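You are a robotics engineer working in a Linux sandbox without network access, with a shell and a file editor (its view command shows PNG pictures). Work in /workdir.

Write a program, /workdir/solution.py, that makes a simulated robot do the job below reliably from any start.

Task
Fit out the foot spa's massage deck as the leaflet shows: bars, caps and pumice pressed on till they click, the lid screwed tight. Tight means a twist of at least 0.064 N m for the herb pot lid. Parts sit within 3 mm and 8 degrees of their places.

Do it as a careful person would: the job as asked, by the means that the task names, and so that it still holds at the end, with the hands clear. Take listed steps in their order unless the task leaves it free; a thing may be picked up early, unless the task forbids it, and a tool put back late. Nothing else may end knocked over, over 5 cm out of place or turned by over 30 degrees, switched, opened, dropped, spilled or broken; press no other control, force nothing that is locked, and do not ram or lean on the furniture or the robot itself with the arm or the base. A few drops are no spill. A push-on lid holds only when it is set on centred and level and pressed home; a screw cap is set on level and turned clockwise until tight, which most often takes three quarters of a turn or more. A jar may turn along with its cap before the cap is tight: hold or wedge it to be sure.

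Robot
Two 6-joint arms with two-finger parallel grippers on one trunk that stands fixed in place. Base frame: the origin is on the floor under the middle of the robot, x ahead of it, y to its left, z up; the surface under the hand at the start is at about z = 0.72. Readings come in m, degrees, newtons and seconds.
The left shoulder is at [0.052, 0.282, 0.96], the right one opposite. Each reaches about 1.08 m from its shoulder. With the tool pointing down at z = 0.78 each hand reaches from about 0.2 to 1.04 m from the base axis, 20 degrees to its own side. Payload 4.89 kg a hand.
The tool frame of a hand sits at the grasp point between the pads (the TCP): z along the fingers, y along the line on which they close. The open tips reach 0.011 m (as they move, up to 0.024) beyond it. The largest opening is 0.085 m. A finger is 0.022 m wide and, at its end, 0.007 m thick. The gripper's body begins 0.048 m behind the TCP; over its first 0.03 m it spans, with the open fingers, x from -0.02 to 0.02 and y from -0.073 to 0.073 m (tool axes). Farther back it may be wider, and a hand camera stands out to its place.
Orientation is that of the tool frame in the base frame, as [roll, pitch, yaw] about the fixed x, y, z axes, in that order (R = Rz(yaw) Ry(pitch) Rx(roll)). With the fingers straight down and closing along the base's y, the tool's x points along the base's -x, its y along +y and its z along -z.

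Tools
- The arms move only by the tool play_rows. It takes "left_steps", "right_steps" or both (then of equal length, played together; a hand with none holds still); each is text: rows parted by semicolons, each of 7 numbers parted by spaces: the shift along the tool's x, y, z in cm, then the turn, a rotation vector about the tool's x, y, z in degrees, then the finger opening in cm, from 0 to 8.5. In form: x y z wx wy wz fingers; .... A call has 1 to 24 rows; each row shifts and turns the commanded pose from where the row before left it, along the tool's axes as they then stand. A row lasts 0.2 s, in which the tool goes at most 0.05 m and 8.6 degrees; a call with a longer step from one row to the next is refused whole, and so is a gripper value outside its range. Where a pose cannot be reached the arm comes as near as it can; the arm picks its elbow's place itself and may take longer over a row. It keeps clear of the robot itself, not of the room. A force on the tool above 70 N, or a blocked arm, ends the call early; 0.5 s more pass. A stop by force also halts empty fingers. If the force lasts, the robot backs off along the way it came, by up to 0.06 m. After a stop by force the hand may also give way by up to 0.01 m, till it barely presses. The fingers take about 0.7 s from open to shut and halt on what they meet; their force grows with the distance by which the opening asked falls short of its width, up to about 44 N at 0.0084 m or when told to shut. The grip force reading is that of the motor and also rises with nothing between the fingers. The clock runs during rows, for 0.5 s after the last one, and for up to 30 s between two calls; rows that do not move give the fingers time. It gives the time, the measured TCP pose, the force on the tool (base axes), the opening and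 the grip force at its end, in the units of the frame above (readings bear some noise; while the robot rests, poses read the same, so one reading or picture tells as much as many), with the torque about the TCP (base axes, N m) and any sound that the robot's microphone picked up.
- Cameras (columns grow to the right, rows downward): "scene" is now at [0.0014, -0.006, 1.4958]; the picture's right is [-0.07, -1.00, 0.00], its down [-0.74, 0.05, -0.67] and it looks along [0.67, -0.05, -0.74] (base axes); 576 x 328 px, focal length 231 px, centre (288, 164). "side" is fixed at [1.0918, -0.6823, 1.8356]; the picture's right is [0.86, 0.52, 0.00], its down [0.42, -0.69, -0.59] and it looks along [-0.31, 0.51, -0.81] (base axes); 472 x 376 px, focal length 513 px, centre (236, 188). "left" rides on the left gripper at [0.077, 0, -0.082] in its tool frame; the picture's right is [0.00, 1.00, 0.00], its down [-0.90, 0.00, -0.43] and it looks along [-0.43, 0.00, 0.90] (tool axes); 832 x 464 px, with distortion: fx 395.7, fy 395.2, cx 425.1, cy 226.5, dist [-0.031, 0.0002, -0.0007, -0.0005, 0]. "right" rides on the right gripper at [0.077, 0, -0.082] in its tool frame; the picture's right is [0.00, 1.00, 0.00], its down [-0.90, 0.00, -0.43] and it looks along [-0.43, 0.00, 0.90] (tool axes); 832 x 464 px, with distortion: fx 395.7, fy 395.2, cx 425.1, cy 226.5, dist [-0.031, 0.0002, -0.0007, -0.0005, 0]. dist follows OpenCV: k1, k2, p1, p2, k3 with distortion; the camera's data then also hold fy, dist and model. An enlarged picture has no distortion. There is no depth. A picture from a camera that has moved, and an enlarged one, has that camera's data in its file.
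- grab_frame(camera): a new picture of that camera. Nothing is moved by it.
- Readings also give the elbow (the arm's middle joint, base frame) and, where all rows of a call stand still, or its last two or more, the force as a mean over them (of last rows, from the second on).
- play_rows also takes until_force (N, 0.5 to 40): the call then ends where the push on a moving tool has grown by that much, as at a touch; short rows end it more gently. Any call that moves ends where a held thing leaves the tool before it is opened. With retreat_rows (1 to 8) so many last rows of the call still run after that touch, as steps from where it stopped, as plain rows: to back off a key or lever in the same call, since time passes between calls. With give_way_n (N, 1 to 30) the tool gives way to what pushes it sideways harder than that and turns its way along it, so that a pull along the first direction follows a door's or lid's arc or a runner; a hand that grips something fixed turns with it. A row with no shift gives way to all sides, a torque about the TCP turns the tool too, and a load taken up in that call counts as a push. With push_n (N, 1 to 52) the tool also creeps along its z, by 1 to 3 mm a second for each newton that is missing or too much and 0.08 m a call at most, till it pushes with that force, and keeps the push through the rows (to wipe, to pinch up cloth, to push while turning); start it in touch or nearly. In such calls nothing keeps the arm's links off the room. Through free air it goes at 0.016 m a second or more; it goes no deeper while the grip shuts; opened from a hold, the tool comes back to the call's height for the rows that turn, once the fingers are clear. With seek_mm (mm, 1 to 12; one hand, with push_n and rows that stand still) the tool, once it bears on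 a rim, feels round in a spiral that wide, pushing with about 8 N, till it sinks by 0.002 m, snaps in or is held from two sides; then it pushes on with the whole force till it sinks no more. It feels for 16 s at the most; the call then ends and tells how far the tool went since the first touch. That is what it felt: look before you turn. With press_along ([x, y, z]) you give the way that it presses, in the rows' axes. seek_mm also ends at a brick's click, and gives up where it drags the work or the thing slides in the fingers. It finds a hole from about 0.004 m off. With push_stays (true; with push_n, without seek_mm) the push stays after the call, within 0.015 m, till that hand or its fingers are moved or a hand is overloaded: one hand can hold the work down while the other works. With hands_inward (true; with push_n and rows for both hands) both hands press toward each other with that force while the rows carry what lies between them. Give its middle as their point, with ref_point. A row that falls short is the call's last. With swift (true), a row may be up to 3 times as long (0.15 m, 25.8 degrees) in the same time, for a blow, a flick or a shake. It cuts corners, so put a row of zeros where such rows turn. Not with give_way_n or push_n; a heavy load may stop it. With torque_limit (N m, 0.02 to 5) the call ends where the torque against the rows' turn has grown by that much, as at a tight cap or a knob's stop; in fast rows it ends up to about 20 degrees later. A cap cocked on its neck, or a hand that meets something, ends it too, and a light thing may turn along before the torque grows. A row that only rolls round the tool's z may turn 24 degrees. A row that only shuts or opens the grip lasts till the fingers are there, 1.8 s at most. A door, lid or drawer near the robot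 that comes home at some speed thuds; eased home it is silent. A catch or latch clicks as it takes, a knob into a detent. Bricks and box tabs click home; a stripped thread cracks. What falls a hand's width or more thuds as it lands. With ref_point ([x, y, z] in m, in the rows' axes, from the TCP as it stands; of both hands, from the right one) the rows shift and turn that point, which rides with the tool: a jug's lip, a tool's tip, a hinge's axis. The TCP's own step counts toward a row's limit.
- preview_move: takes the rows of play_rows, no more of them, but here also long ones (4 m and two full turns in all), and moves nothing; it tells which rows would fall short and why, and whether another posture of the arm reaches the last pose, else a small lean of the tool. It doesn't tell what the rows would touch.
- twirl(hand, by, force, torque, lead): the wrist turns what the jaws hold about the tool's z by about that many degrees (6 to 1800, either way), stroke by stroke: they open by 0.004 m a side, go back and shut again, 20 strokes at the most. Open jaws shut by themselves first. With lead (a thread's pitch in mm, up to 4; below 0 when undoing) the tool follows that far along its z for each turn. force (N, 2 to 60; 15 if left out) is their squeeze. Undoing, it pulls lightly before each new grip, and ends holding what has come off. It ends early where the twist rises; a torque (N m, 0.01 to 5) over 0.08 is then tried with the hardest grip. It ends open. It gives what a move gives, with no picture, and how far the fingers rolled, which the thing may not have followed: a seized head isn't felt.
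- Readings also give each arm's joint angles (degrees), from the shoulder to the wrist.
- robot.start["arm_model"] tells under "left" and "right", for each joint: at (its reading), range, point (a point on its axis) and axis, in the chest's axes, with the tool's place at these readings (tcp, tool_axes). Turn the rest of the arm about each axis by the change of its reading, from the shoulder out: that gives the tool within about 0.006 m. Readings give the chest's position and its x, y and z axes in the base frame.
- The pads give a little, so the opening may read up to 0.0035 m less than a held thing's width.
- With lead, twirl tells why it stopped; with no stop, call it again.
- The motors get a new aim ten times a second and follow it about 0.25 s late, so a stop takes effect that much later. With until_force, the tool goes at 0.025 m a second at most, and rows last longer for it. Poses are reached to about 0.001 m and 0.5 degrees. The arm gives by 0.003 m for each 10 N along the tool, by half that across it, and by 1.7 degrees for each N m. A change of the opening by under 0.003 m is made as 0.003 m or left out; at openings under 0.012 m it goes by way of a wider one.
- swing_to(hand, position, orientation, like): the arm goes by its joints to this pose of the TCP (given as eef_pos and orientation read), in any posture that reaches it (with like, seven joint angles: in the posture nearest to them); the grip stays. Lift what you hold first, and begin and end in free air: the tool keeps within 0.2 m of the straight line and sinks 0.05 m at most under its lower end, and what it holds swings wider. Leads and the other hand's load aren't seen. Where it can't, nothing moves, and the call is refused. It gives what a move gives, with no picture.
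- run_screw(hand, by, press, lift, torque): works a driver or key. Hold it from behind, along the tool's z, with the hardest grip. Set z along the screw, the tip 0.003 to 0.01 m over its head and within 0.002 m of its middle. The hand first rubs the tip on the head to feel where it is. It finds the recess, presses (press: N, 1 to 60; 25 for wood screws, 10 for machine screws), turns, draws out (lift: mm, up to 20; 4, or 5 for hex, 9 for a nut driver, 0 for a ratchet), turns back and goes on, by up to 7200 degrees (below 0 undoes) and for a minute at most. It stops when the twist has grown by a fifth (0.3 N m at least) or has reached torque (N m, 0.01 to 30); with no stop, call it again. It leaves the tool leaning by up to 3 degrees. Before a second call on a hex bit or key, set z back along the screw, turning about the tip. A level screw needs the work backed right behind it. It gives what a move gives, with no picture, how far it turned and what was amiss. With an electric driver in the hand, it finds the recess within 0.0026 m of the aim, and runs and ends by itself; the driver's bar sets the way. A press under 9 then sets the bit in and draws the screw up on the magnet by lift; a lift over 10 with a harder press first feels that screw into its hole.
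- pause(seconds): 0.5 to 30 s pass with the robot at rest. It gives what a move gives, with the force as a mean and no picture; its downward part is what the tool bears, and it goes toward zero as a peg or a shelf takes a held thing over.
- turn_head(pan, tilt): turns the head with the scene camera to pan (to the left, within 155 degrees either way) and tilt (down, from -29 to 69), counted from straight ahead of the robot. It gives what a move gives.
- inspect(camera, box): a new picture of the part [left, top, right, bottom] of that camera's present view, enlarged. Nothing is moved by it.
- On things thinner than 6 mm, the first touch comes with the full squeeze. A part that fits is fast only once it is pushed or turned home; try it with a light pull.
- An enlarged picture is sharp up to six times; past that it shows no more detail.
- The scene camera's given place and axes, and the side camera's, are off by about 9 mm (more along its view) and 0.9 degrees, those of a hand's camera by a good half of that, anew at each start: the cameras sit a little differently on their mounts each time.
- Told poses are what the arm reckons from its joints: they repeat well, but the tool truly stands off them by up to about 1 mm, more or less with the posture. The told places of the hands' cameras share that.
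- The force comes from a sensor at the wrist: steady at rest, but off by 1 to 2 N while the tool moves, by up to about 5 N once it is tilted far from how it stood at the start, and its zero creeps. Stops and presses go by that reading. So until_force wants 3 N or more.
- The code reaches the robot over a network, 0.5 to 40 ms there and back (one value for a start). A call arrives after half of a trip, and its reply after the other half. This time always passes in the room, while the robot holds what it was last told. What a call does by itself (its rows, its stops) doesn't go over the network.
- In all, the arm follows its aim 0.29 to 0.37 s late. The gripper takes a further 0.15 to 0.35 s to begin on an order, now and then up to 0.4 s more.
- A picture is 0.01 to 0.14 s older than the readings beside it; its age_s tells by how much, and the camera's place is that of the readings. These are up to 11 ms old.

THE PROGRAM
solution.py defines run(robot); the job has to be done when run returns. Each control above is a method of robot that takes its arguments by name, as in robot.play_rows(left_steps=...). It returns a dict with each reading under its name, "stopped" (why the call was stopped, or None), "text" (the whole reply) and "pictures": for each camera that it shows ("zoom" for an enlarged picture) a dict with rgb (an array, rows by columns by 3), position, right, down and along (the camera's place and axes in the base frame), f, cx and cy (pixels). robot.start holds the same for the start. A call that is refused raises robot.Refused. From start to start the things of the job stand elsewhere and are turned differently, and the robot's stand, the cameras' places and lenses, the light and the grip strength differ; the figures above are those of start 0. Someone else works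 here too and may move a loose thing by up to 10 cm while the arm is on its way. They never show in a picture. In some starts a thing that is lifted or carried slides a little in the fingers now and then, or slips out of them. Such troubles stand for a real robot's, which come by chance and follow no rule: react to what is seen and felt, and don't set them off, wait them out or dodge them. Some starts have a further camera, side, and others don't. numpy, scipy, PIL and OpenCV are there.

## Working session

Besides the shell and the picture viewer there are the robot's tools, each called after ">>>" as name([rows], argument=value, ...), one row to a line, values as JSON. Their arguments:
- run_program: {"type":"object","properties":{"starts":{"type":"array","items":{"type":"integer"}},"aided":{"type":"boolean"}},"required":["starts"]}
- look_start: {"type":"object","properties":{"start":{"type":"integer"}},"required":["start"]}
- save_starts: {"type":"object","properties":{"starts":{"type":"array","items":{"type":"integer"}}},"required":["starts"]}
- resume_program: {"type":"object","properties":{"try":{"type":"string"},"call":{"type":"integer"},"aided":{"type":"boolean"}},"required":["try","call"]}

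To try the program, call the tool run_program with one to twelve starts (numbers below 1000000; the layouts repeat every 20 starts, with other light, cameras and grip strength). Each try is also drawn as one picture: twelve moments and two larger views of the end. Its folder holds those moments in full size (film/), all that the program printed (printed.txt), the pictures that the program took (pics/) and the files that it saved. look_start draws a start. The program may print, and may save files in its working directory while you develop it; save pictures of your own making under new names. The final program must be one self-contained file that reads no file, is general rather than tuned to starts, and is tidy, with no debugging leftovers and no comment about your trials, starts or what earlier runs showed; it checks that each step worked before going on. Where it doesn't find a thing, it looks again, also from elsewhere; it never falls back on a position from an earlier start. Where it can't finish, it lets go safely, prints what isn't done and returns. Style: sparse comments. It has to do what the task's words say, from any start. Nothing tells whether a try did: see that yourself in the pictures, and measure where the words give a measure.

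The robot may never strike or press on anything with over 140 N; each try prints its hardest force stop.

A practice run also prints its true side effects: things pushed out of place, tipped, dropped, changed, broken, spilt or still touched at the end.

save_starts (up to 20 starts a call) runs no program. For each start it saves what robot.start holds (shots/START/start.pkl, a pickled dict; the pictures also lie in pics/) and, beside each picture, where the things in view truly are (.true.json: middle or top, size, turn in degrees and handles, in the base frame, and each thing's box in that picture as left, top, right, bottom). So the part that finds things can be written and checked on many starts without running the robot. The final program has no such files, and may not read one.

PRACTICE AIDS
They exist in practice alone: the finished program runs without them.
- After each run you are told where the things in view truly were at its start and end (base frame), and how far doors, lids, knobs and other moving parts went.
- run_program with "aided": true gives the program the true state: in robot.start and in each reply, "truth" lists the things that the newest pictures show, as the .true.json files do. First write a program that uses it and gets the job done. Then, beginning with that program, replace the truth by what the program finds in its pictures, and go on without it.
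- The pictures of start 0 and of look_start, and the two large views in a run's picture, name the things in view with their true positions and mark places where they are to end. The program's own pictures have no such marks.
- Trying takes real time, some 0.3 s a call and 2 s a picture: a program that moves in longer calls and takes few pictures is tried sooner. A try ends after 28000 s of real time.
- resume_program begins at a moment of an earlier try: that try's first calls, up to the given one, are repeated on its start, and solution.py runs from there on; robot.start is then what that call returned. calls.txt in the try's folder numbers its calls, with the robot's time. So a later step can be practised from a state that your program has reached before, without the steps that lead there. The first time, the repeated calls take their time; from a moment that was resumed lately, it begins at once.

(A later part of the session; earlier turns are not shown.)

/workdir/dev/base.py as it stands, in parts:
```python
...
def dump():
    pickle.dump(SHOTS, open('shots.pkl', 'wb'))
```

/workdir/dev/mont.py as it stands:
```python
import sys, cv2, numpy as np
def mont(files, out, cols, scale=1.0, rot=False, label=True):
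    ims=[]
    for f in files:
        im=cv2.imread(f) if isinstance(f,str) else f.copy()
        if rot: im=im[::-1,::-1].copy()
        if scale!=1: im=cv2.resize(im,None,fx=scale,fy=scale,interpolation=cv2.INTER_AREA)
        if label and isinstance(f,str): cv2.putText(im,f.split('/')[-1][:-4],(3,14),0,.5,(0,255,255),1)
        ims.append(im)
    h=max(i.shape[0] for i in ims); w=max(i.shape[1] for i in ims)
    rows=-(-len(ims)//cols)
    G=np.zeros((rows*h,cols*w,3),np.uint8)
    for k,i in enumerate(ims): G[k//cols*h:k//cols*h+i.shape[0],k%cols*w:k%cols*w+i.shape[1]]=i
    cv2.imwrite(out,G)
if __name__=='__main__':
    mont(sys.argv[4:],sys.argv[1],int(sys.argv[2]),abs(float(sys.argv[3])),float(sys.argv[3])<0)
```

View /workdir/pics/m1.png

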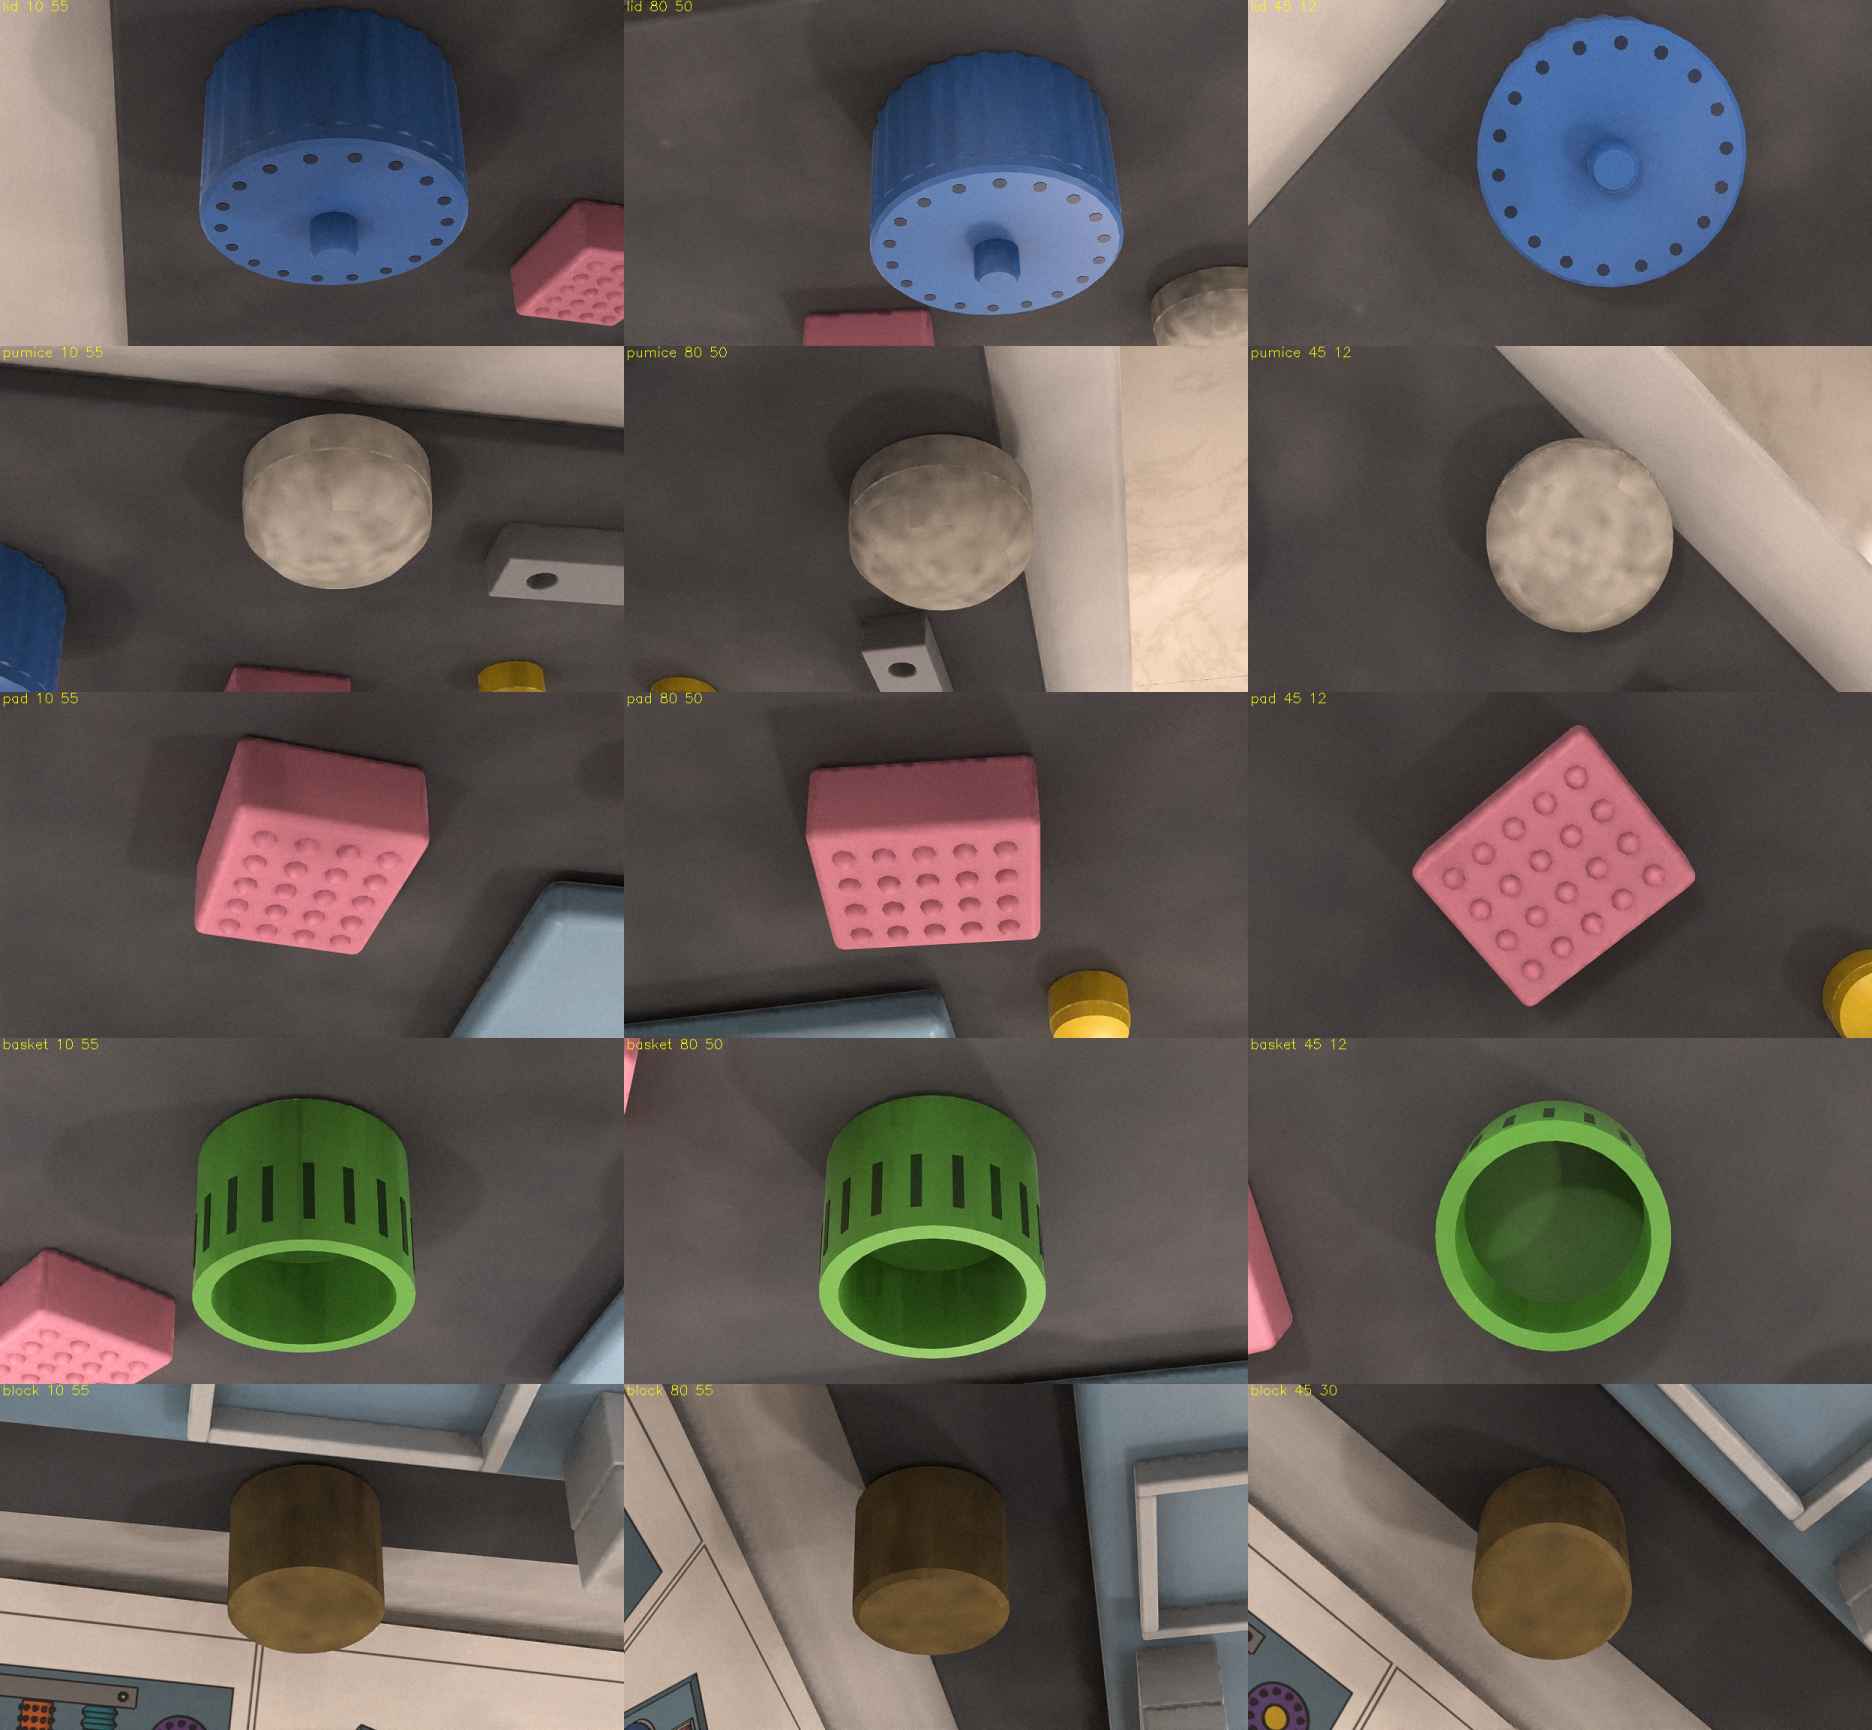

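View /workdir/pics/m2.png

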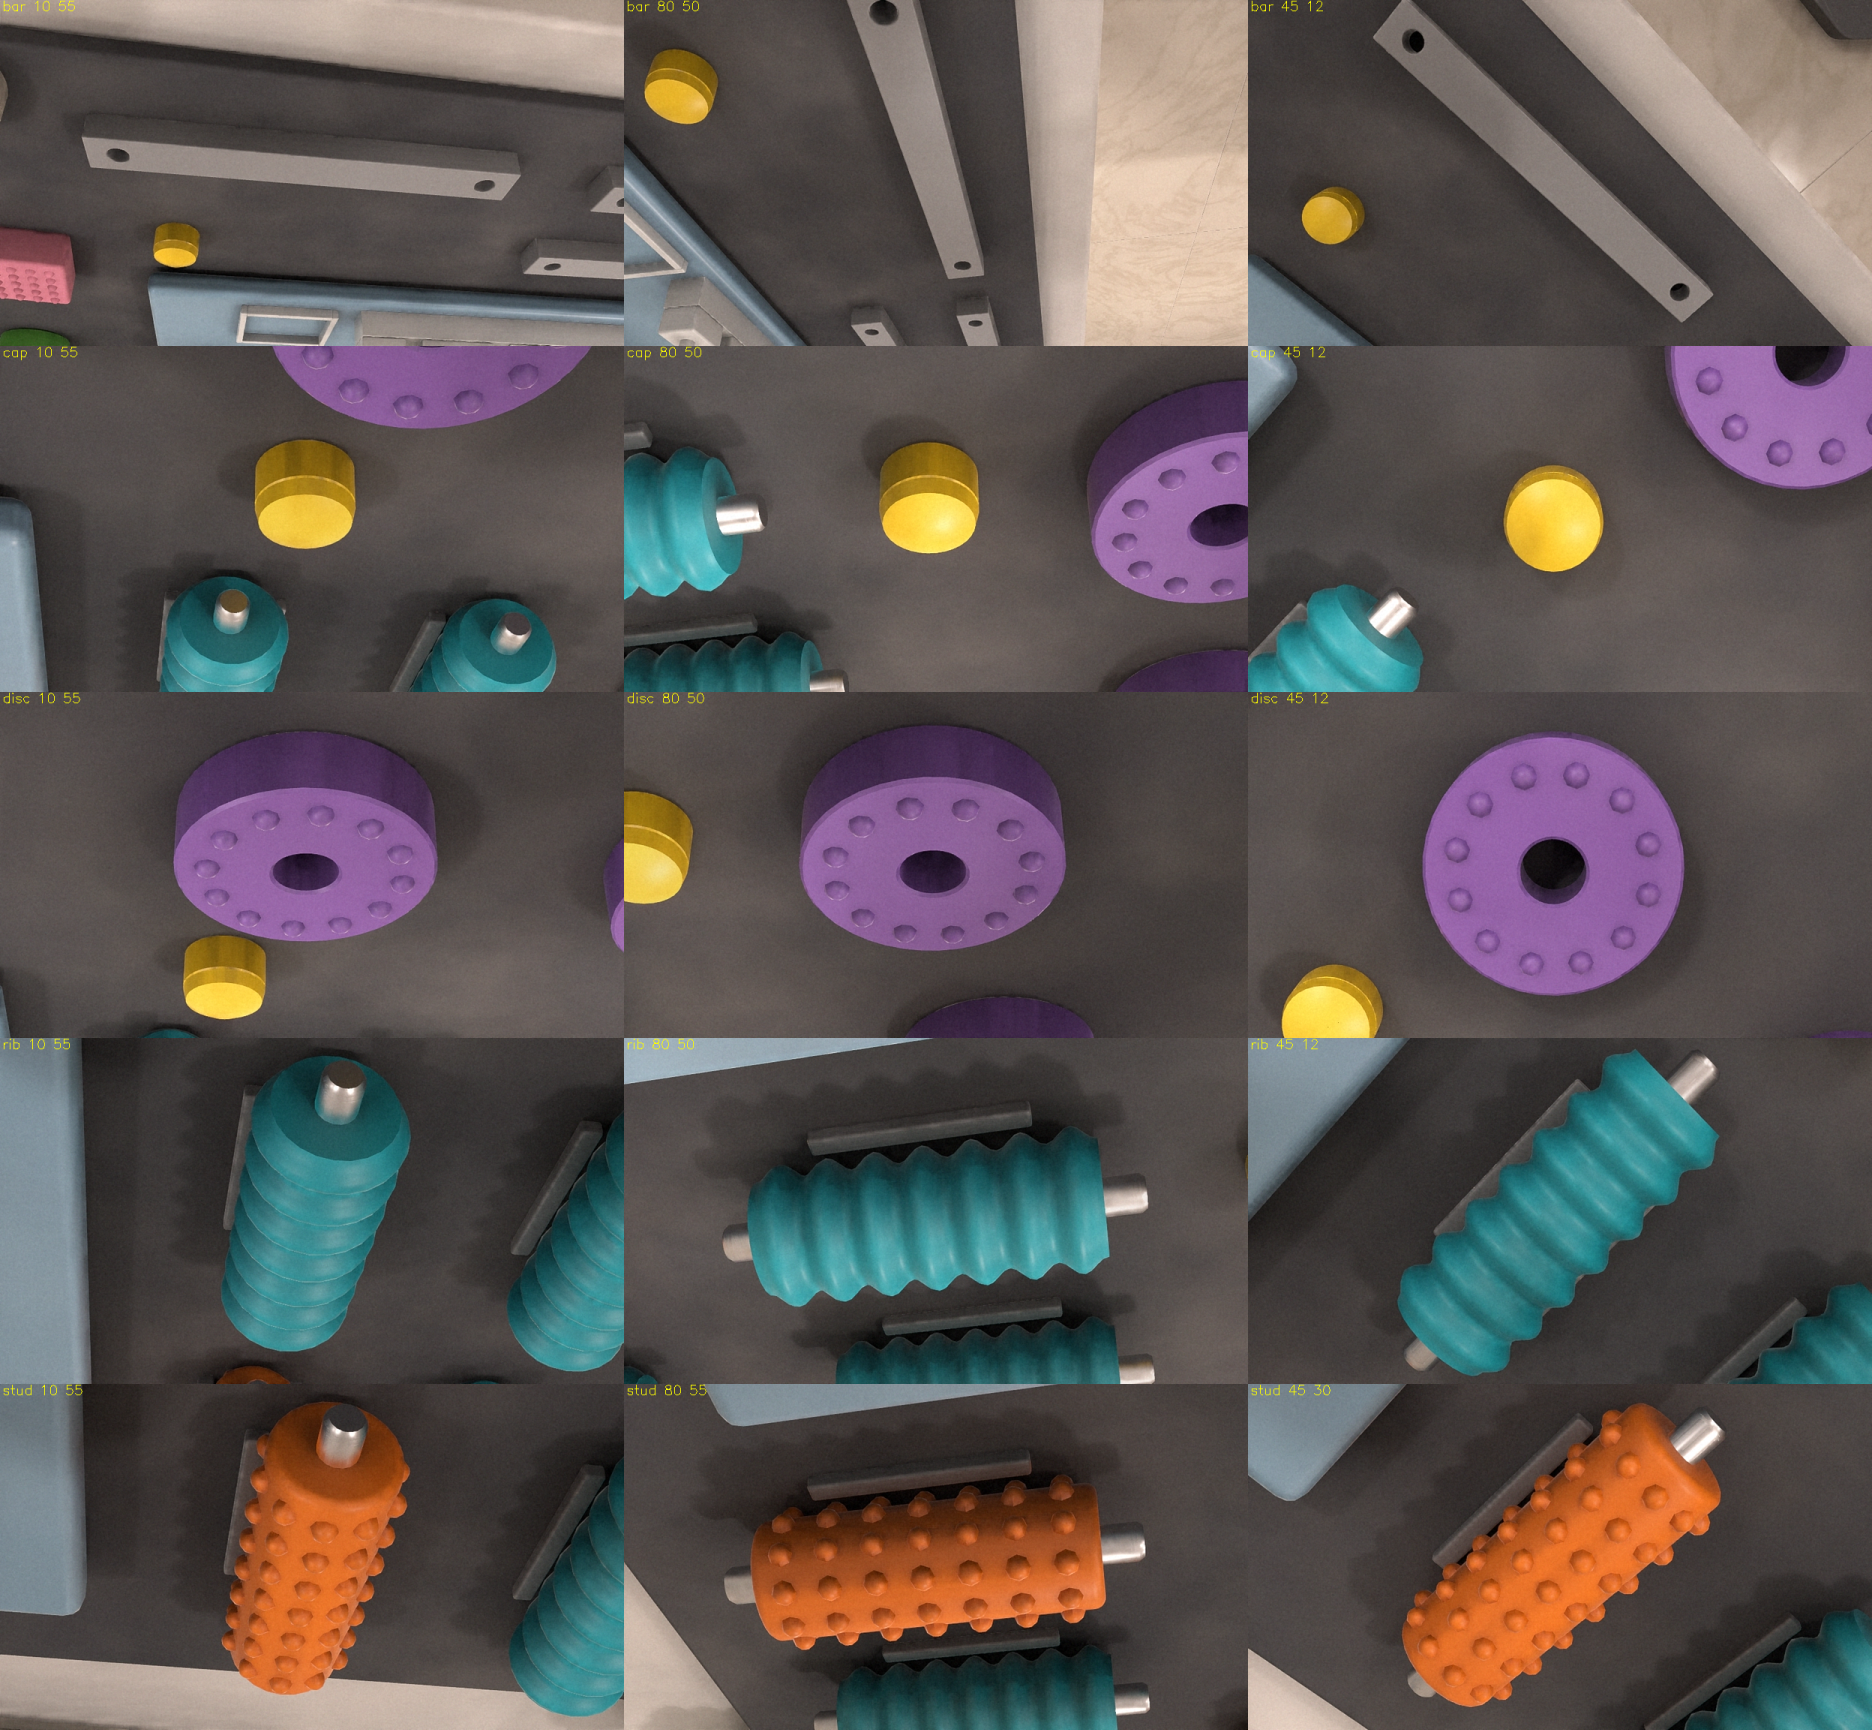

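```bash
cd /workdir; ls dev runs; cat > dev/colors.py <<'EOF'
import json,glob,pickle,numpy as np,cv2
np.set_printoptions(precision=2,suppress=True,linewidth=200)
def proj(p,P):
    C=np.array([p['right'],p['down'],p['along']]).T; q=(P-p['position'])@C; x=q[:2]/q[2]; x=x*(1-0.031*x@x)
    return x*p['f']+[p['cx'],p['cy']]
from collections import defaultdict
out=defaultdict(list)
for s in range(20):
    d=pickle.load(open(f'shots/{s}/start.pkl','rb'))
    for h in('left','right'):
        p=d['pictures'][h]; im=p['rgb'].astype(float)
        mx=im.max(2); mn=im.min(2); sat=(mx-mn)/(mx+10)
        white=np.median(im[(sat<.22)&(mx>120)&(mx<250)],0); dark=np.median(im[:280][((sat<.25)&(mx<110))[:280]],0)
        print(s,h,white,(white/white.mean()).round(3),dark,(dark/dark.mean()).round(3)) if s<8 else 0
        w=im*(white.mean()/white)
        hsv=cv2.cvtColor((w/255).astype(np.float32),cv2.COLOR_RGB2HSV)
        for t in json.load(open(f'shots/{s}/pics/000_{h}.true.json'))['things']:
            if 'box' not in t: continue
            l,tp,r,b=t['box']
            if b>295 or l<1 or r>830 or tp<1: continue
            px=hsv[tp:b,l:r].reshape(-1,3)
            if t['name']=='keeper bar': px=px[px[:,2]>np.percentile(px[:,2],70)]
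            else: px=px[px[:,1]>np.percentile(px[:,1],65)]
            out[t['name']].append(np.r_[np.median(px,0),np.median(px[:,2])*255/dark.mean()])
for k,v in out.items(): v=np.array(v); print(k,len(v),v.min(0),np.median(v,0),v.max(0))
EOF
python3 dev/colors.py
```

```text
dev:
ba0.py
base.py
cal0.npy
mont.py

runs:
003_start0
004_start0
005_start0
006_start0
0 left [197. 180. 168.] [1.08 0.99 0.93] [65. 60. 59.] [1.06 0.98 0.96]
0 right [201. 180. 164.] [1.11 0.99 0.9 ] [66. 61. 59.] [1.06 0.98 0.95]
1 left [179. 173. 165.] [1.04 1.   0.96] [55. 54. 54.] [1.01 0.99 0.99]
1 right [185. 177. 164.] [1.05 1.01 0.94] [62. 61. 61.] [1.01 0.99 0.99]
2 left [148. 144. 144.] [1.02 0.99 0.99] [49. 49. 52.] [0.98 0.98 1.04]
2 right [201. 193. 187.] [1.04 1.   0.97] [65. 65. 69.] [0.98 0.98 1.04]
3 left [162. 160. 156.] [1.02 1.   0.98] [55. 56. 57.] [0.98 1.   1.02]
3 right [190. 190. 183.] [1.01 1.01 0.97] [59. 60. 61.] [0.98 1.   1.02]
4 left [164. 158. 154.] [1.03 1.   0.97] [54. 53. 55.] [1.   0.98 1.02]
4 right [173. 167. 162.] [1.03 1.   0.97] [55. 55. 57.] [0.99 0.99 1.02]
5 left [164. 177. 176.] [0.95 1.03 1.02] [48. 53. 56.] [0.92 1.01 1.07]
5 right [188. 184. 177.] [1.03 1.   0.97] [61. 61. 62.] [0.99 0.99 1.01]
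6 left [214. 206. 203.] [1.03 0.99 0.98] [64. 63. 65.] [1.   0.98 1.02]
6 right [184. 182. 181.] [1.01 1.   0.99] [60. 61. 65.] [0.97 0.98 1.05]
7 left [192. 179. 169.] [1.07 0.99 0.94] [57. 54. 53.] [1.04 0.99 0.97]
7 right [210. 192. 178.] [1.09 0.99 0.92] [68. 63. 61.] [1.06 0.98 0.95]
ribbed roller 63 [187.29   0.69   0.26   1.23] [189.21   0.72   0.39   1.77] [190.58   0.75   0.51   2.36]
heel disc 46 [260.8    0.43   0.32   1.34] [264.     0.46   0.5    2.24] [265.96   0.5    0.63   2.63]
keeper bar 60 [209.25   0.04   0.4    1.89] [215.72   0.07   0.51   2.19] [224.65   0.1    0.64   2.53]
disc cap 24 [47.75  0.73  0.32  1.55] [48.48  0.77  0.69  2.96] [49.44  0.84  0.91  3.44]
toe pad 17 [337.72   0.36   0.57   2.54] [340.49   0.38   0.65   2.84] [343.1    0.39   0.77   3.22]
studded roller 27 [22.85  0.76  0.47  2.28] [23.74  0.78  0.63  2.97] [24.61  0.8   0.8   3.3 ]
herb basket 11 [105.26   0.56   0.2    0.87] [106.89   0.64   0.23   0.97] [108.44   0.7    0.28   1.12]
pressed herb block 12 [40.41  0.41  0.35  1.55] [41.36  0.45  0.45  1.9 ] [42.45  0.47  0.54  2.04]
```

```bash
cd /workdir; cat > dev/geo.py <<'EOF'
import cv2
import numpy as np
from scipy.spatial import ConvexHull
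from scipy.spatial.transform import Rotation

MM = 0.001


# ---------------------------------------------------------------- poses

def pose(xyz=(0, 0, 0), yaw=0.0, pitch=0.0, roll=0.0):
    T = np.eye(4)
    T[:3, :3] = Rotation.from_euler('xyz', [roll, pitch, yaw], degrees=True).as_matrix()
    T[:3, 3] = xyz
    return T


def twist(d):
    T = np.eye(4)
    T[:3, :3] = Rotation.from_rotvec(d[3:]).as_matrix()
    T[:3, 3] = d[:3]
    return T


def untwist(T):
    return np.r_[T[:3, 3], Rotation.from_matrix(T[:3, :3]).as_rotvec()]


def inv(T):
    return np.linalg.inv(T)


def apply(T, P):
    return np.asarray(P) @ T[:3, :3].T + T[:3, 3]


def yaw_of(T):
    return np.degrees(np.arctan2(T[1, 0], T[0, 0]))


def tilt_of(T):
    return np.degrees(np.arccos(np.clip(T[2, 2], -1, 1)))


def wrap(a, period=360.0):
    return (a + period / 2) % period - period / 2


def ramp(x, lo, hi):
    return np.clip((x - lo) / (hi - lo), 0, 1)


def spread(xyz, angles):
    """Standard deviations of a pose, from mm and degrees."""
    return np.r_[np.ones(3) * xyz * MM, np.radians(np.ones(3) * angles)]


# ---------------------------------------------------------------- shapes (given in mm)

class Piece:
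    """A convex lump of one colour. Only outlines of traced pieces are looked for in pictures."""

    def __init__(self, colour, points, traced=True):
        self.colour, self.traced = colour, traced
        self.points = np.asarray(points, float) * MM
        self.planes = np.unique(ConvexHull(self.points).equations.round(7), axis=0)


def lathe(profile, x=0.0, y=0.0, n=48):
    a = np.arange(n) * 2 * np.pi / n
    return np.concatenate([np.c_[x + r * np.cos(a), y + r * np.sin(a), np.full(n, z)] for r, z in profile])


def along_x(profile):
    return lathe(profile, n=32)[:, [2, 0, 1]]


def brick(x, y, sx, sy, z0, z1, r=0.0, foot=False):
    """A box whose upright and top edges (with foot, also its lower ones) are rounded by r."""
    arc = np.radians([0, 30, 60, 90])
    levels = [(r * np.cos(b), z1 - r + r * np.sin(b)) for b in arc]
    levels += [(r * np.cos(b), z0 + r - r * np.sin(b)) for b in arc] if foot else [(r, z0)]
    return np.array([[x + i * (sx / 2 - r + q * np.cos(a)), y + j * (sy / 2 - r + q * np.sin(a)), z]
                     for q, z in levels for i in (-1, 1) for j in (-1, 1) for a in arc])


# ---------------------------------------------------------------- pictures

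# hue, hue tolerance, saturation from..to at which the colour begins, saturation at which it ends
COLOURS = dict(teal=(187, 12, .30, .50, 2), orange=(24, 10, .45, .65, 2), purple=(266, 22, .18, .32, 2),
               yellow=(48, 10, .50, .66, 2), pink=(345, 22, .16, .28, 2), green=(103, 30, .22, .40, 2),
               brown=(39, 12, .24, .40, .80), blue=(216, 12, .36, .50, 2), deck=(200, 25, .07, .18, .52))


def hsv(rgb):
    out = cv2.cvtColor(np.ascontiguousarray(rgb, np.float32), cv2.COLOR_RGB2HSV)
    return out[..., 0], out[..., 1] * out[..., 2] / (out[..., 2] + 4), out[..., 2]


def likeness(rgb, colour):
    h, s, _ = hsv(rgb)
    hue, tol, lo, hi, end = COLOURS[colour]
    return ramp(np.abs(wrap(h - hue)), 1.5 * tol, 0.7 * tol) * ramp(s, lo, hi) * ramp(s, end, end - .1)


def contrast(inner, outer, colour):
    """How much the change from inner to outer looks like the rim of a thing of this colour, 0 to 1."""
    if colour in COLOURS:
        return likeness(inner, colour) - likeness(outer, colour)
    (_, si, vi), (_, so, vo) = hsv(inner), hsv(outer)
    step = np.log((vi + 8) / (vo + 8))
    if colour == 'hole':
        return ramp(-step, .1, .7)
    if colour == 'white':
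        blue = [(c[..., 2] - c[..., 0]) / (c.max(-1) + 8) for c in (inner, outer)]
        return ramp(blue[1] - blue[0], .04, .25) * ramp(blue[0], .14, .06) * ramp(si, .3, .2)
    return ramp(si, .35, .22) * np.clip(np.maximum(step / .6, -step / .9) + np.maximum(so - si, 0) / .3, 0, 1)


class View:
    """A white-balanced picture with its camera; cam is the camera's pose (right, down, along)."""

    def __init__(self, picture, gains, mount):
        self.told = np.eye(4)
        axes = np.array([picture[k] for k in ('right', 'down', 'along')], float).T
        self.told[:3, :3] = Rotation.from_matrix(axes).as_matrix()
        self.told[:3, 3] = picture['position']
        self.cam = self.told @ mount
        self.f, self.centre = float(picture['f']), np.array([picture['cx'], picture['cy']], float)
        self.rgb = cv2.GaussianBlur(picture['rgb'].astype(np.float32) * np.float32(gains), (0, 0), 0.7)
        self.size = np.array(self.rgb.shape[1::-1])

    def project(self, P):
        q = (np.asarray(P) - self.cam[:3, 3]) @ self.cam[:3, :3]
        return q[..., :2] / np.maximum(q[..., 2:], 0.01) * self.f + self.centre - 0.5

    def rays(self, uv):
        q = (np.asarray(uv, float) + 0.5 - self.centre) / self.f
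        return np.concatenate([q, np.ones_like(q[..., :1])], -1) @ self.cam[:3, :3].T

    def on_level(self, uv, z):
        d = self.rays(uv)
        return self.cam[:3, 3] + d * (z - self.cam[2, 3]) / np.minimum(d[..., 2:], -0.05)

    def depth(self, P):
        return (np.asarray(P) - self.cam[:3, 3]) @ self.cam[:3, 2]

    def inside(self, uv, margin=3):
        return ((uv > margin) & (uv < self.size - 1 - margin)).all(-1)

    def sample(self, uv):
        uv = np.float32(uv)
        return cv2.remap(self.rgb, uv[..., 0], uv[..., 1], cv2.INTER_LINEAR, borderMode=cv2.BORDER_REPLICATE)

    def hit_depth(self, uv, piece, T):
        """Depth at which the rays through uv enter the piece; infinite for those that miss it."""
        out = np.full(len(uv), np.inf)
        corners = self.project(apply(T, piece.points))
        near = ((uv >= corners.min(0)) & (uv <= corners.max(0))).all(1)
        if near.any():
            eye = apply(inv(T), self.cam[:3, 3])
            rate = self.rays(uv[near]) @ T[:3, :3] @ piece.planes[:, :3].T
            t = -(piece.planes[:, :3] @ eye + piece.planes[:, 3]) / np.where(np.abs(rate) < 1e-9, 1e-9, rate)
            enter, leave = np.where(rate < 0, t, 0).max(1), np.where(rate >= 0, t, np.inf).min(1)
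            out[near] = np.where(enter < leave, enter, np.inf)
        return out


def outline(view, shape, T, others=(), step=5.0):
    """Visible rim points of a shape: places in its frame, outward picture normals and colours."""
    points, normals, owners = [np.zeros((0, 3))], [np.zeros((0, 2))], []
    for k, piece in enumerate(shape):
        world = apply(T, piece.points)
        if not piece.traced or view.depth(world).min() < 0.015:
            continue
        uv = view.project(world)
        if (uv.max(0) < 0).any() or (uv.min(0) > view.size).any():
            continue
        a = cv2.convexHull(np.float32(uv), returnPoints=False)[:, 0]
        b = np.roll(a, -1)
        edge = uv[b] - uv[a]
        length = np.linalg.norm(edge, axis=1) + 1e-9
        ends = np.cumsum(length)
        at = np.arange(0.3 * step, ends[-1], step)
        i = np.searchsorted(ends, at)
        t = 1 - (ends[i] - at) / length[i]
        za, zb = view.depth(world[a[i]]), view.depth(world[b[i]])
        t = (t * za / (t * za + (1 - t) * zb))[:, None]
        points.append(piece.points[a[i]] * (1 - t) + piece.points[b[i]] * t)
        normals.append(edge[i, ::-1] * [1, -1] / length[i, None])
        owners += [k] * len(i)
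    points, normals, owners = np.concatenate(points), np.concatenate(normals), np.array(owners, int)
    world = apply(T, points)
    uv = view.project(world)
    keep = view.inside(uv)
    points, normals, owners, world, uv = (v[keep] for v in (points, normals, owners, world, uv))
    colours = np.array([piece.colour for piece in shape])[owners]
    depth, keep = view.depth(world), np.ones(len(uv), bool)
    for things, where in [(shape, T), *others]:
        for k, piece in enumerate(things):
            for side in (3, -3):
                hit = view.hit_depth(uv + side * normals, piece, where)
                if things is shape and where is T:
                    hidden = (hit < depth - 1.5 * MM) & (colours != piece.colour) & (colours != 'hole')
                    merged = np.isfinite(hit) & (colours == piece.colour) & (side > 0)
                    keep &= ~((hidden | merged) & (owners != k))
                else:
                    keep &= ~((hit < depth + 2 * MM) | (np.isfinite(hit) & (colours == piece.colour)))
    return points[keep], normals[keep], colours[keep]


def find_edges(view, world, normals, colours, reach):
    """For each rim point, the offset in pixels along its normal to the rim in the picture, and its strength."""
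    n = int(np.ceil(reach))
    offsets = np.arange(-n - 4, n + 5)
    line = view.project(world)[:, None] + offsets[None, :, None] * normals[:, None]
    aside = normals[:, None, ::-1] * [1, -1]
    profile = sum(view.sample(line + k * aside) for k in (-1.5, 0, 1.5)) / 3
    inner = (profile[:, 1:-7] + profile[:, 2:-6]) / 2
    outer = (profile[:, 6:-2] + profile[:, 7:-1]) / 2
    score = np.zeros(inner.shape[:2])
    for colour in set(colours):
        score[colours == colour] = contrast(inner[colours == colour], outer[colours == colour], colour)
    score *= view.inside(line[:, 4:-4], 2)
    slope = np.linalg.norm(profile[:, 2:] - profile[:, :-2], axis=2)
    left, mid, right = slope[:, 2:-4], slope[:, 3:-3], slope[:, 4:-2]
    peak = (mid >= left) & (mid >= right)
    best = np.argmax(score * (0.7 + 0.3 * peak) * (1 - 0.3 * (offsets[4:-4] / n) ** 2), axis=1)
    rows = np.arange(len(best))
    bend = np.minimum((left + right - 2 * mid)[rows, best], -1e-3)
    fine = np.clip(0.5 * (left - right)[rows, best] / bend, -1, 1)
    return best - n + fine, score[rows, best]


def pixel_rates(view, world, normals, frame):
    """Pixels that rim points move along their normals per unit twist in the given frame."""
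    q = apply(inv(view.cam), world)
    g = np.c_[normals, -(normals * q[:, :2]).sum(1) / q[:, 2]] * view.f / q[:, 2:]
    g = g @ view.cam[:3, :3].T @ frame[:3, :3]
    return np.c_[g, np.cross(apply(inv(frame), world), g)]
EOF
cat > dev/dims.py <<'EOF'
import sys,pickle; sys.path.insert(0,'dev')
from geo import *
from mont import mont
from scipy.optimize import least_squares
np.set_printoptions(precision=3,suppress=True,linewidth=200)
S=pickle.load(open('runs/005_start0/shots.pkl','rb'))+pickle.load(open('runs/006_start0/shots.pkl','rb'))
GAIN=1/np.array([1.06,.98,.96])
def draw(view,items,out=None):
    im=np.clip(view.rgb[...,::-1],0,255).astype(np.uint8).copy()
    for world,nrm,off,sc in items:
        uv=view.project(world)
        for p,n,o,s in zip(uv,nrm,off,sc):
            cv2.circle(im,tuple(np.int32(p*8)),7,(0,0,255) if s<.25 else (0,255,0),-1,cv2.LINE_AA,3)
            if s>=.25: cv2.line(im,tuple(np.int32(p*8)),tuple(np.int32((p+n*o)*8)),(255,0,255),1,cv2.LINE_AA,3)
    return im
def fitdims(build,d,free,shots,T,mount,fitmount,posesig,reaches,others=lambda s:(),kin=(.3,.05)):
    d=dict(d); K=[np.zeros(6) for s in shots]
    for reach in reaches:
        shape=build(d); rows=[];rhs=[];items=[];views=[]
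        alt=[build({**d,k:d[k]+.02}) for k in free]
        allp=np.concatenate([p.points for p in shape]); dall=[(np.concatenate([p.points for p in a])-allp)/.02 for a in alt]
        N=12+len(free)+6*len(shots)
        for si,s in enumerate(shots):
            v=View(s,GAIN,mount@twist(K[si])); P,n,c=outline(v,shape,T,others(s)); views.append(v)
            if not len(P): items.append([]); continue
            W=apply(T,P); pxmm=v.f/np.median(v.depth(W))*MM
            off,sc=find_edges(v,W,n,c,max(3,reach*pxmm)); items.append([(W,n,off,sc)])
            J=np.zeros((len(P),N)); J[:,:6]=pixel_rates(v,W,n,T); Jc=-pixel_rates(v,W,n,v.cam); J[:,6:12]=Jc; J[:,12+len(free)+6*si:][:,:6]=Jc
            # dimension rates from the support of the owning piece
            for j,a in enumerate(alt):
                rate=np.zeros(len(P))
                for p0,p1 in zip(shape,a):
                    if np.array_equal(p0.points,p1.points): continue
                    own=(np.abs((P@p0.planes[:,:3].T+p0.planes[:,3]).max(1))<1e-5)&(c==p0.colour)
                    if not own.any(): continue
                    u0=v.project(apply(T,p0.points)); u1=v.project(apply(T,p1.points))
                    a_=cv2.convexHull(np.float32(u0),returnPoints=False)[:,0]
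                    uvp=v.project(W[own]); sup=u0[a_]@n[own].T; onrim=np.abs(sup.max(0)-(uvp*n[own]).sum(1))<.05
                    order=np.argsort(-sup,0)[:2]; ia,ib=a_[order[0]],a_[order[1]]
                    e=u0[ib]-u0[ia]; t=np.clip(((uvp-u0[ia])*e).sum(1)/((e*e).sum(1)+1e-9),0,1)[:,None]
                    r=((((u1-u0)[ia]*(1-t)+(u1-u0)[ib]*t))*n[own]).sum(1)/.02
                    rate[np.where(own)[0][onrim]]=r[onrim]
                J[:,12+j]=rate
            w=(sc>.25)*np.sqrt(np.maximum(sc,0))/pxmm
            rows.append(J*w[:,None]); rhs.append(off*w)
        A=np.concatenate(rows); b=np.concatenate(rhs); ok=np.abs(A).sum(1)>0; A=A[ok]/.3; b=b[ok]/.3
        sig=np.r_[posesig,spread(10,2) if fitmount else spread(1e-4,1e-5),np.ones(len(free))*1.,np.tile(spread(*kin),len(shots))]
        pri=np.r_[np.zeros(12+len(free)),-np.concatenate(K)]
        x=np.zeros(N)
        for it in range(6):
            r=(b-A@x)*.3; w=1/(1+(r/(reach*.25))**2)
            x=np.linalg.solve((A.T*w)@A+np.diag(1/sig**2),(A.T*w)@b+pri/sig**2)
        T=T@twist(x[:6]); mount=mount@twist(x[6:12])
        for j,k in enumerate(free): d[k]+=x[12+j]
        K=[k+x[12+len(free)+6*i:][:6] for i,k in enumerate(K)]
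    print('rms mm',np.median(np.abs(r))*1.48,len(r),'pose',T[:3,3]*1e3,yaw_of(T),tilt_of(T),'mount',untwist(mount)/spread(1,1))
    print({k:round(float(v),2) for k,v in d.items()})
    return d,T,mount,[draw(v,i) for v,i in zip(views,items)],K
EOF
cat > dev/dims_deck.py <<'EOF'
import sys; sys.path.insert(0,'dev')
from dims import *
d=dict(px=0,py=-18,pw=190,pl=320,pz=10,pr=3,rail=80,rw=16,rl=144,z1=25,z2=37,slot=46,sw=8,rr=1,peg=62,pegr=3,pegz=45,
 spx=45,spy=108,spr=4.75,spz=25,spr2=3.25,spz2=36,fx=68,fy=-110,fw=42,fl=48,fz=14,ft=3,poty=-147,potr=23.5,potz=28)
def build(d):
    g=type('d',(),d); z=g.pz
    s=[Piece('deck',brick(g.px,g.py,g.pw,g.pl,0,z,g.pr,True))]
    for x in(-g.rail,0,g.rail):
        s.append(Piece('white',brick(x,0,g.rw,g.rl,z,g.z1,g.rr)))
        e=[-g.rl/2,-g.slot-g.sw/2,-g.slot+g.sw/2,-g.sw/2,g.sw/2,g.slot-g.sw/2,g.slot+g.sw/2,g.rl/2]
        for a,b in zip(e[::2],e[1::2]): s.append(Piece('white',brick(x,(a+b)/2,g.rw,b-a,g.z1-1,g.z2,g.rr)))
        for y in(-g.peg,g.peg): s.append(Piece('white',lathe([(g.pegr,g.z2),(g.pegr,g.pegz-2),(g.pegr-1,g.pegz)],x,y,24)))
    for k in(-1,1):
        s.append(Piece('white',lathe([(g.spr,z),(g.spr,g.spz-.5),(g.spr-.5,g.spz)],k*g.spx,g.spy,24)))
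        s.append(Piece('white',lathe([(g.spr2,g.spz),(g.spr2,g.spz2-2),(g.spr2-1,g.spz2)],k*g.spx,g.spy,24)))
        for j in(-1,1):
            s.append(Piece('white',brick(k*g.fx+j*(g.fw-g.ft)/2,g.fy,g.ft,g.fl,z,g.fz,.5)))
            s.append(Piece('white',brick(k*g.fx,g.fy+j*(g.fl-g.ft)/2,g.fw,g.ft,z,g.fz,.5)))
    s.append(Piece('white',lathe([(g.potr,z),(g.potr,g.potz-.7),(g.potr-.7,g.potz)],0,g.poty)))
    return s
def fingers(s):
    w=s['width']*500; T=np.eye(4); T[:3,:3]=s['R']; T[:3,3]=s['p']; tip=np.sqrt(57**2-(w-6.5)**2)-33.2
    return [([Piece('black',brick(0,k*(w+12),30,28,-60,tip+2)) for k in(-1,1)],T)]
if __name__=='__main__':
    shots=[s for s in S if s['tag'].split()[0] in('deck','deckz','pot','spin','rail')]
    T=pose([.746,-.049,.728],0); mount=twist(np.array([1.36,-7,-3,-.75,-.14,.87])*spread(1,1))
    big=[s for s in shots if s['tag'].startswith('deck ')]
    d,T,mount,ims,K=fitdims(build,d,['py','spy','fx','fy','poty','z2','pz'],big,T,mount,True,spread(5,1),[6,6,5,4,3,3],fingers)
    mont(ims[:8],'pics/m1.png',2)
    free=[k for k in d if k not in('rr',)]
    d,T,mount,ims,K=fitdims(build,d,free,shots,T,mount,True,spread([5,5,1e-3],1),[3,3,2,1.5,1,1,.7,.7],fingers)
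    mont([ims[i] for i in(0,5,6,7,21,34,36,40)],'pics/m2.png',2)
    print(np.array(K)[::4]/spread(1,1))
    pickle.dump((d,T,mount),open('dev/deck.pkl','wb'))
EOF
time python3 dev/dims_deck.py
```

```text
rms mm 0.18049171012102724 11162 pose [744.673 -50.1   732.601] -0.012496162417839164 0.05948257224523659 mount [ 1.669  0.293 -5.466  0.016 -0.163  0.657]
{'px': 0.0, 'py': -15.0, 'pw': 190.0, 'pl': 320.0, 'pz': 9.68, 'pr': 3.0, 'rail': 80.0, 'rw': 16.0, 'rl': 144.0, 'z1': 25.0, 'z2': 34.63, 'slot': 46.0, 'sw': 8.0, 'rr': 1.0, 'peg': 62.0, 'pegr': 3.0, 'pegz': 45.0, 'spx': 45.0, 'spy': 107.84, 'spr': 4.75, 'spz': 25.0, 'spr2': 3.25, 'spz2': 36.0, 'fx': 66.38, 'fy': -107.38, 'fw': 42.0, 'fl': 48.0, 'fz': 14.0, 'ft': 3.0, 'poty': -141.2, 'potr': 23.5, 'potz': 28.0}
rms mm 0.04575693620827542 21106 pose [744.774 -50.16  732.601] 0.010290049469737298 0.011418429569699162 mount [ 1.607  1.247 -5.736  0.061 -0.15   0.602]
{'px': 0.01, 'py': -15.02, 'pw': 189.85, 'pl': 319.49, 'pz': 11.58, 'pr': 4.45, 'rail': 79.84, 'rw': 16.02, 'rl': 143.81, 'z1': 25.15, 'z2': 36.05, 'slot': 45.94, 'sw': 8.06, 'rr': 1.0, 'peg': 61.93, 'pegr': 3.33, 'pegz': 43.9, 'spx': 45.95, 'spy': 107.76, 'spr': 5.54, 'spz': 24.62, 'spr2': 3.58, 'spz2': 33.25, 'fx': 65.89, 'fy': -106.83, 'fw': 41.32, 'fl': 47.33, 'fz': 16.36, 'ft': 2.82, 'poty': -140.68, 'potr': 23.75, 'potz': 29.37}
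[[-0.175 -0.887 -0.311  0.03  -0.02  -0.006]
 [ 0.021  0.321  0.501 -0.036  0.016  0.02 ]
 [-0.057  0.249  0.216  0.012 -0.011 -0.002]
 [-0.044 -0.224 -0.141  0.021 -0.025 -0.005]
 [-0.132  0.239  0.049 -0.01   0.017 -0.005]
 [ 0.32   0.393  0.447 -0.046  0.017 -0.008]
 [-0.156 -0.301 -0.27   0.021  0.001  0.012]
 [ 0.059 -0.42  -0.315  0.043 -0.004  0.001]
 [-0.    -0.112  0.185  0.03  -0.019 -0.   ]
 [ 0.004  0.325 -0.164  0.006 -0.026  0.   ]
 [-0.014  0.177 -0.225 -0.008  0.006  0.029]]
real	0m31.047s
user	0m38.787s
sys	0m1.603s
```

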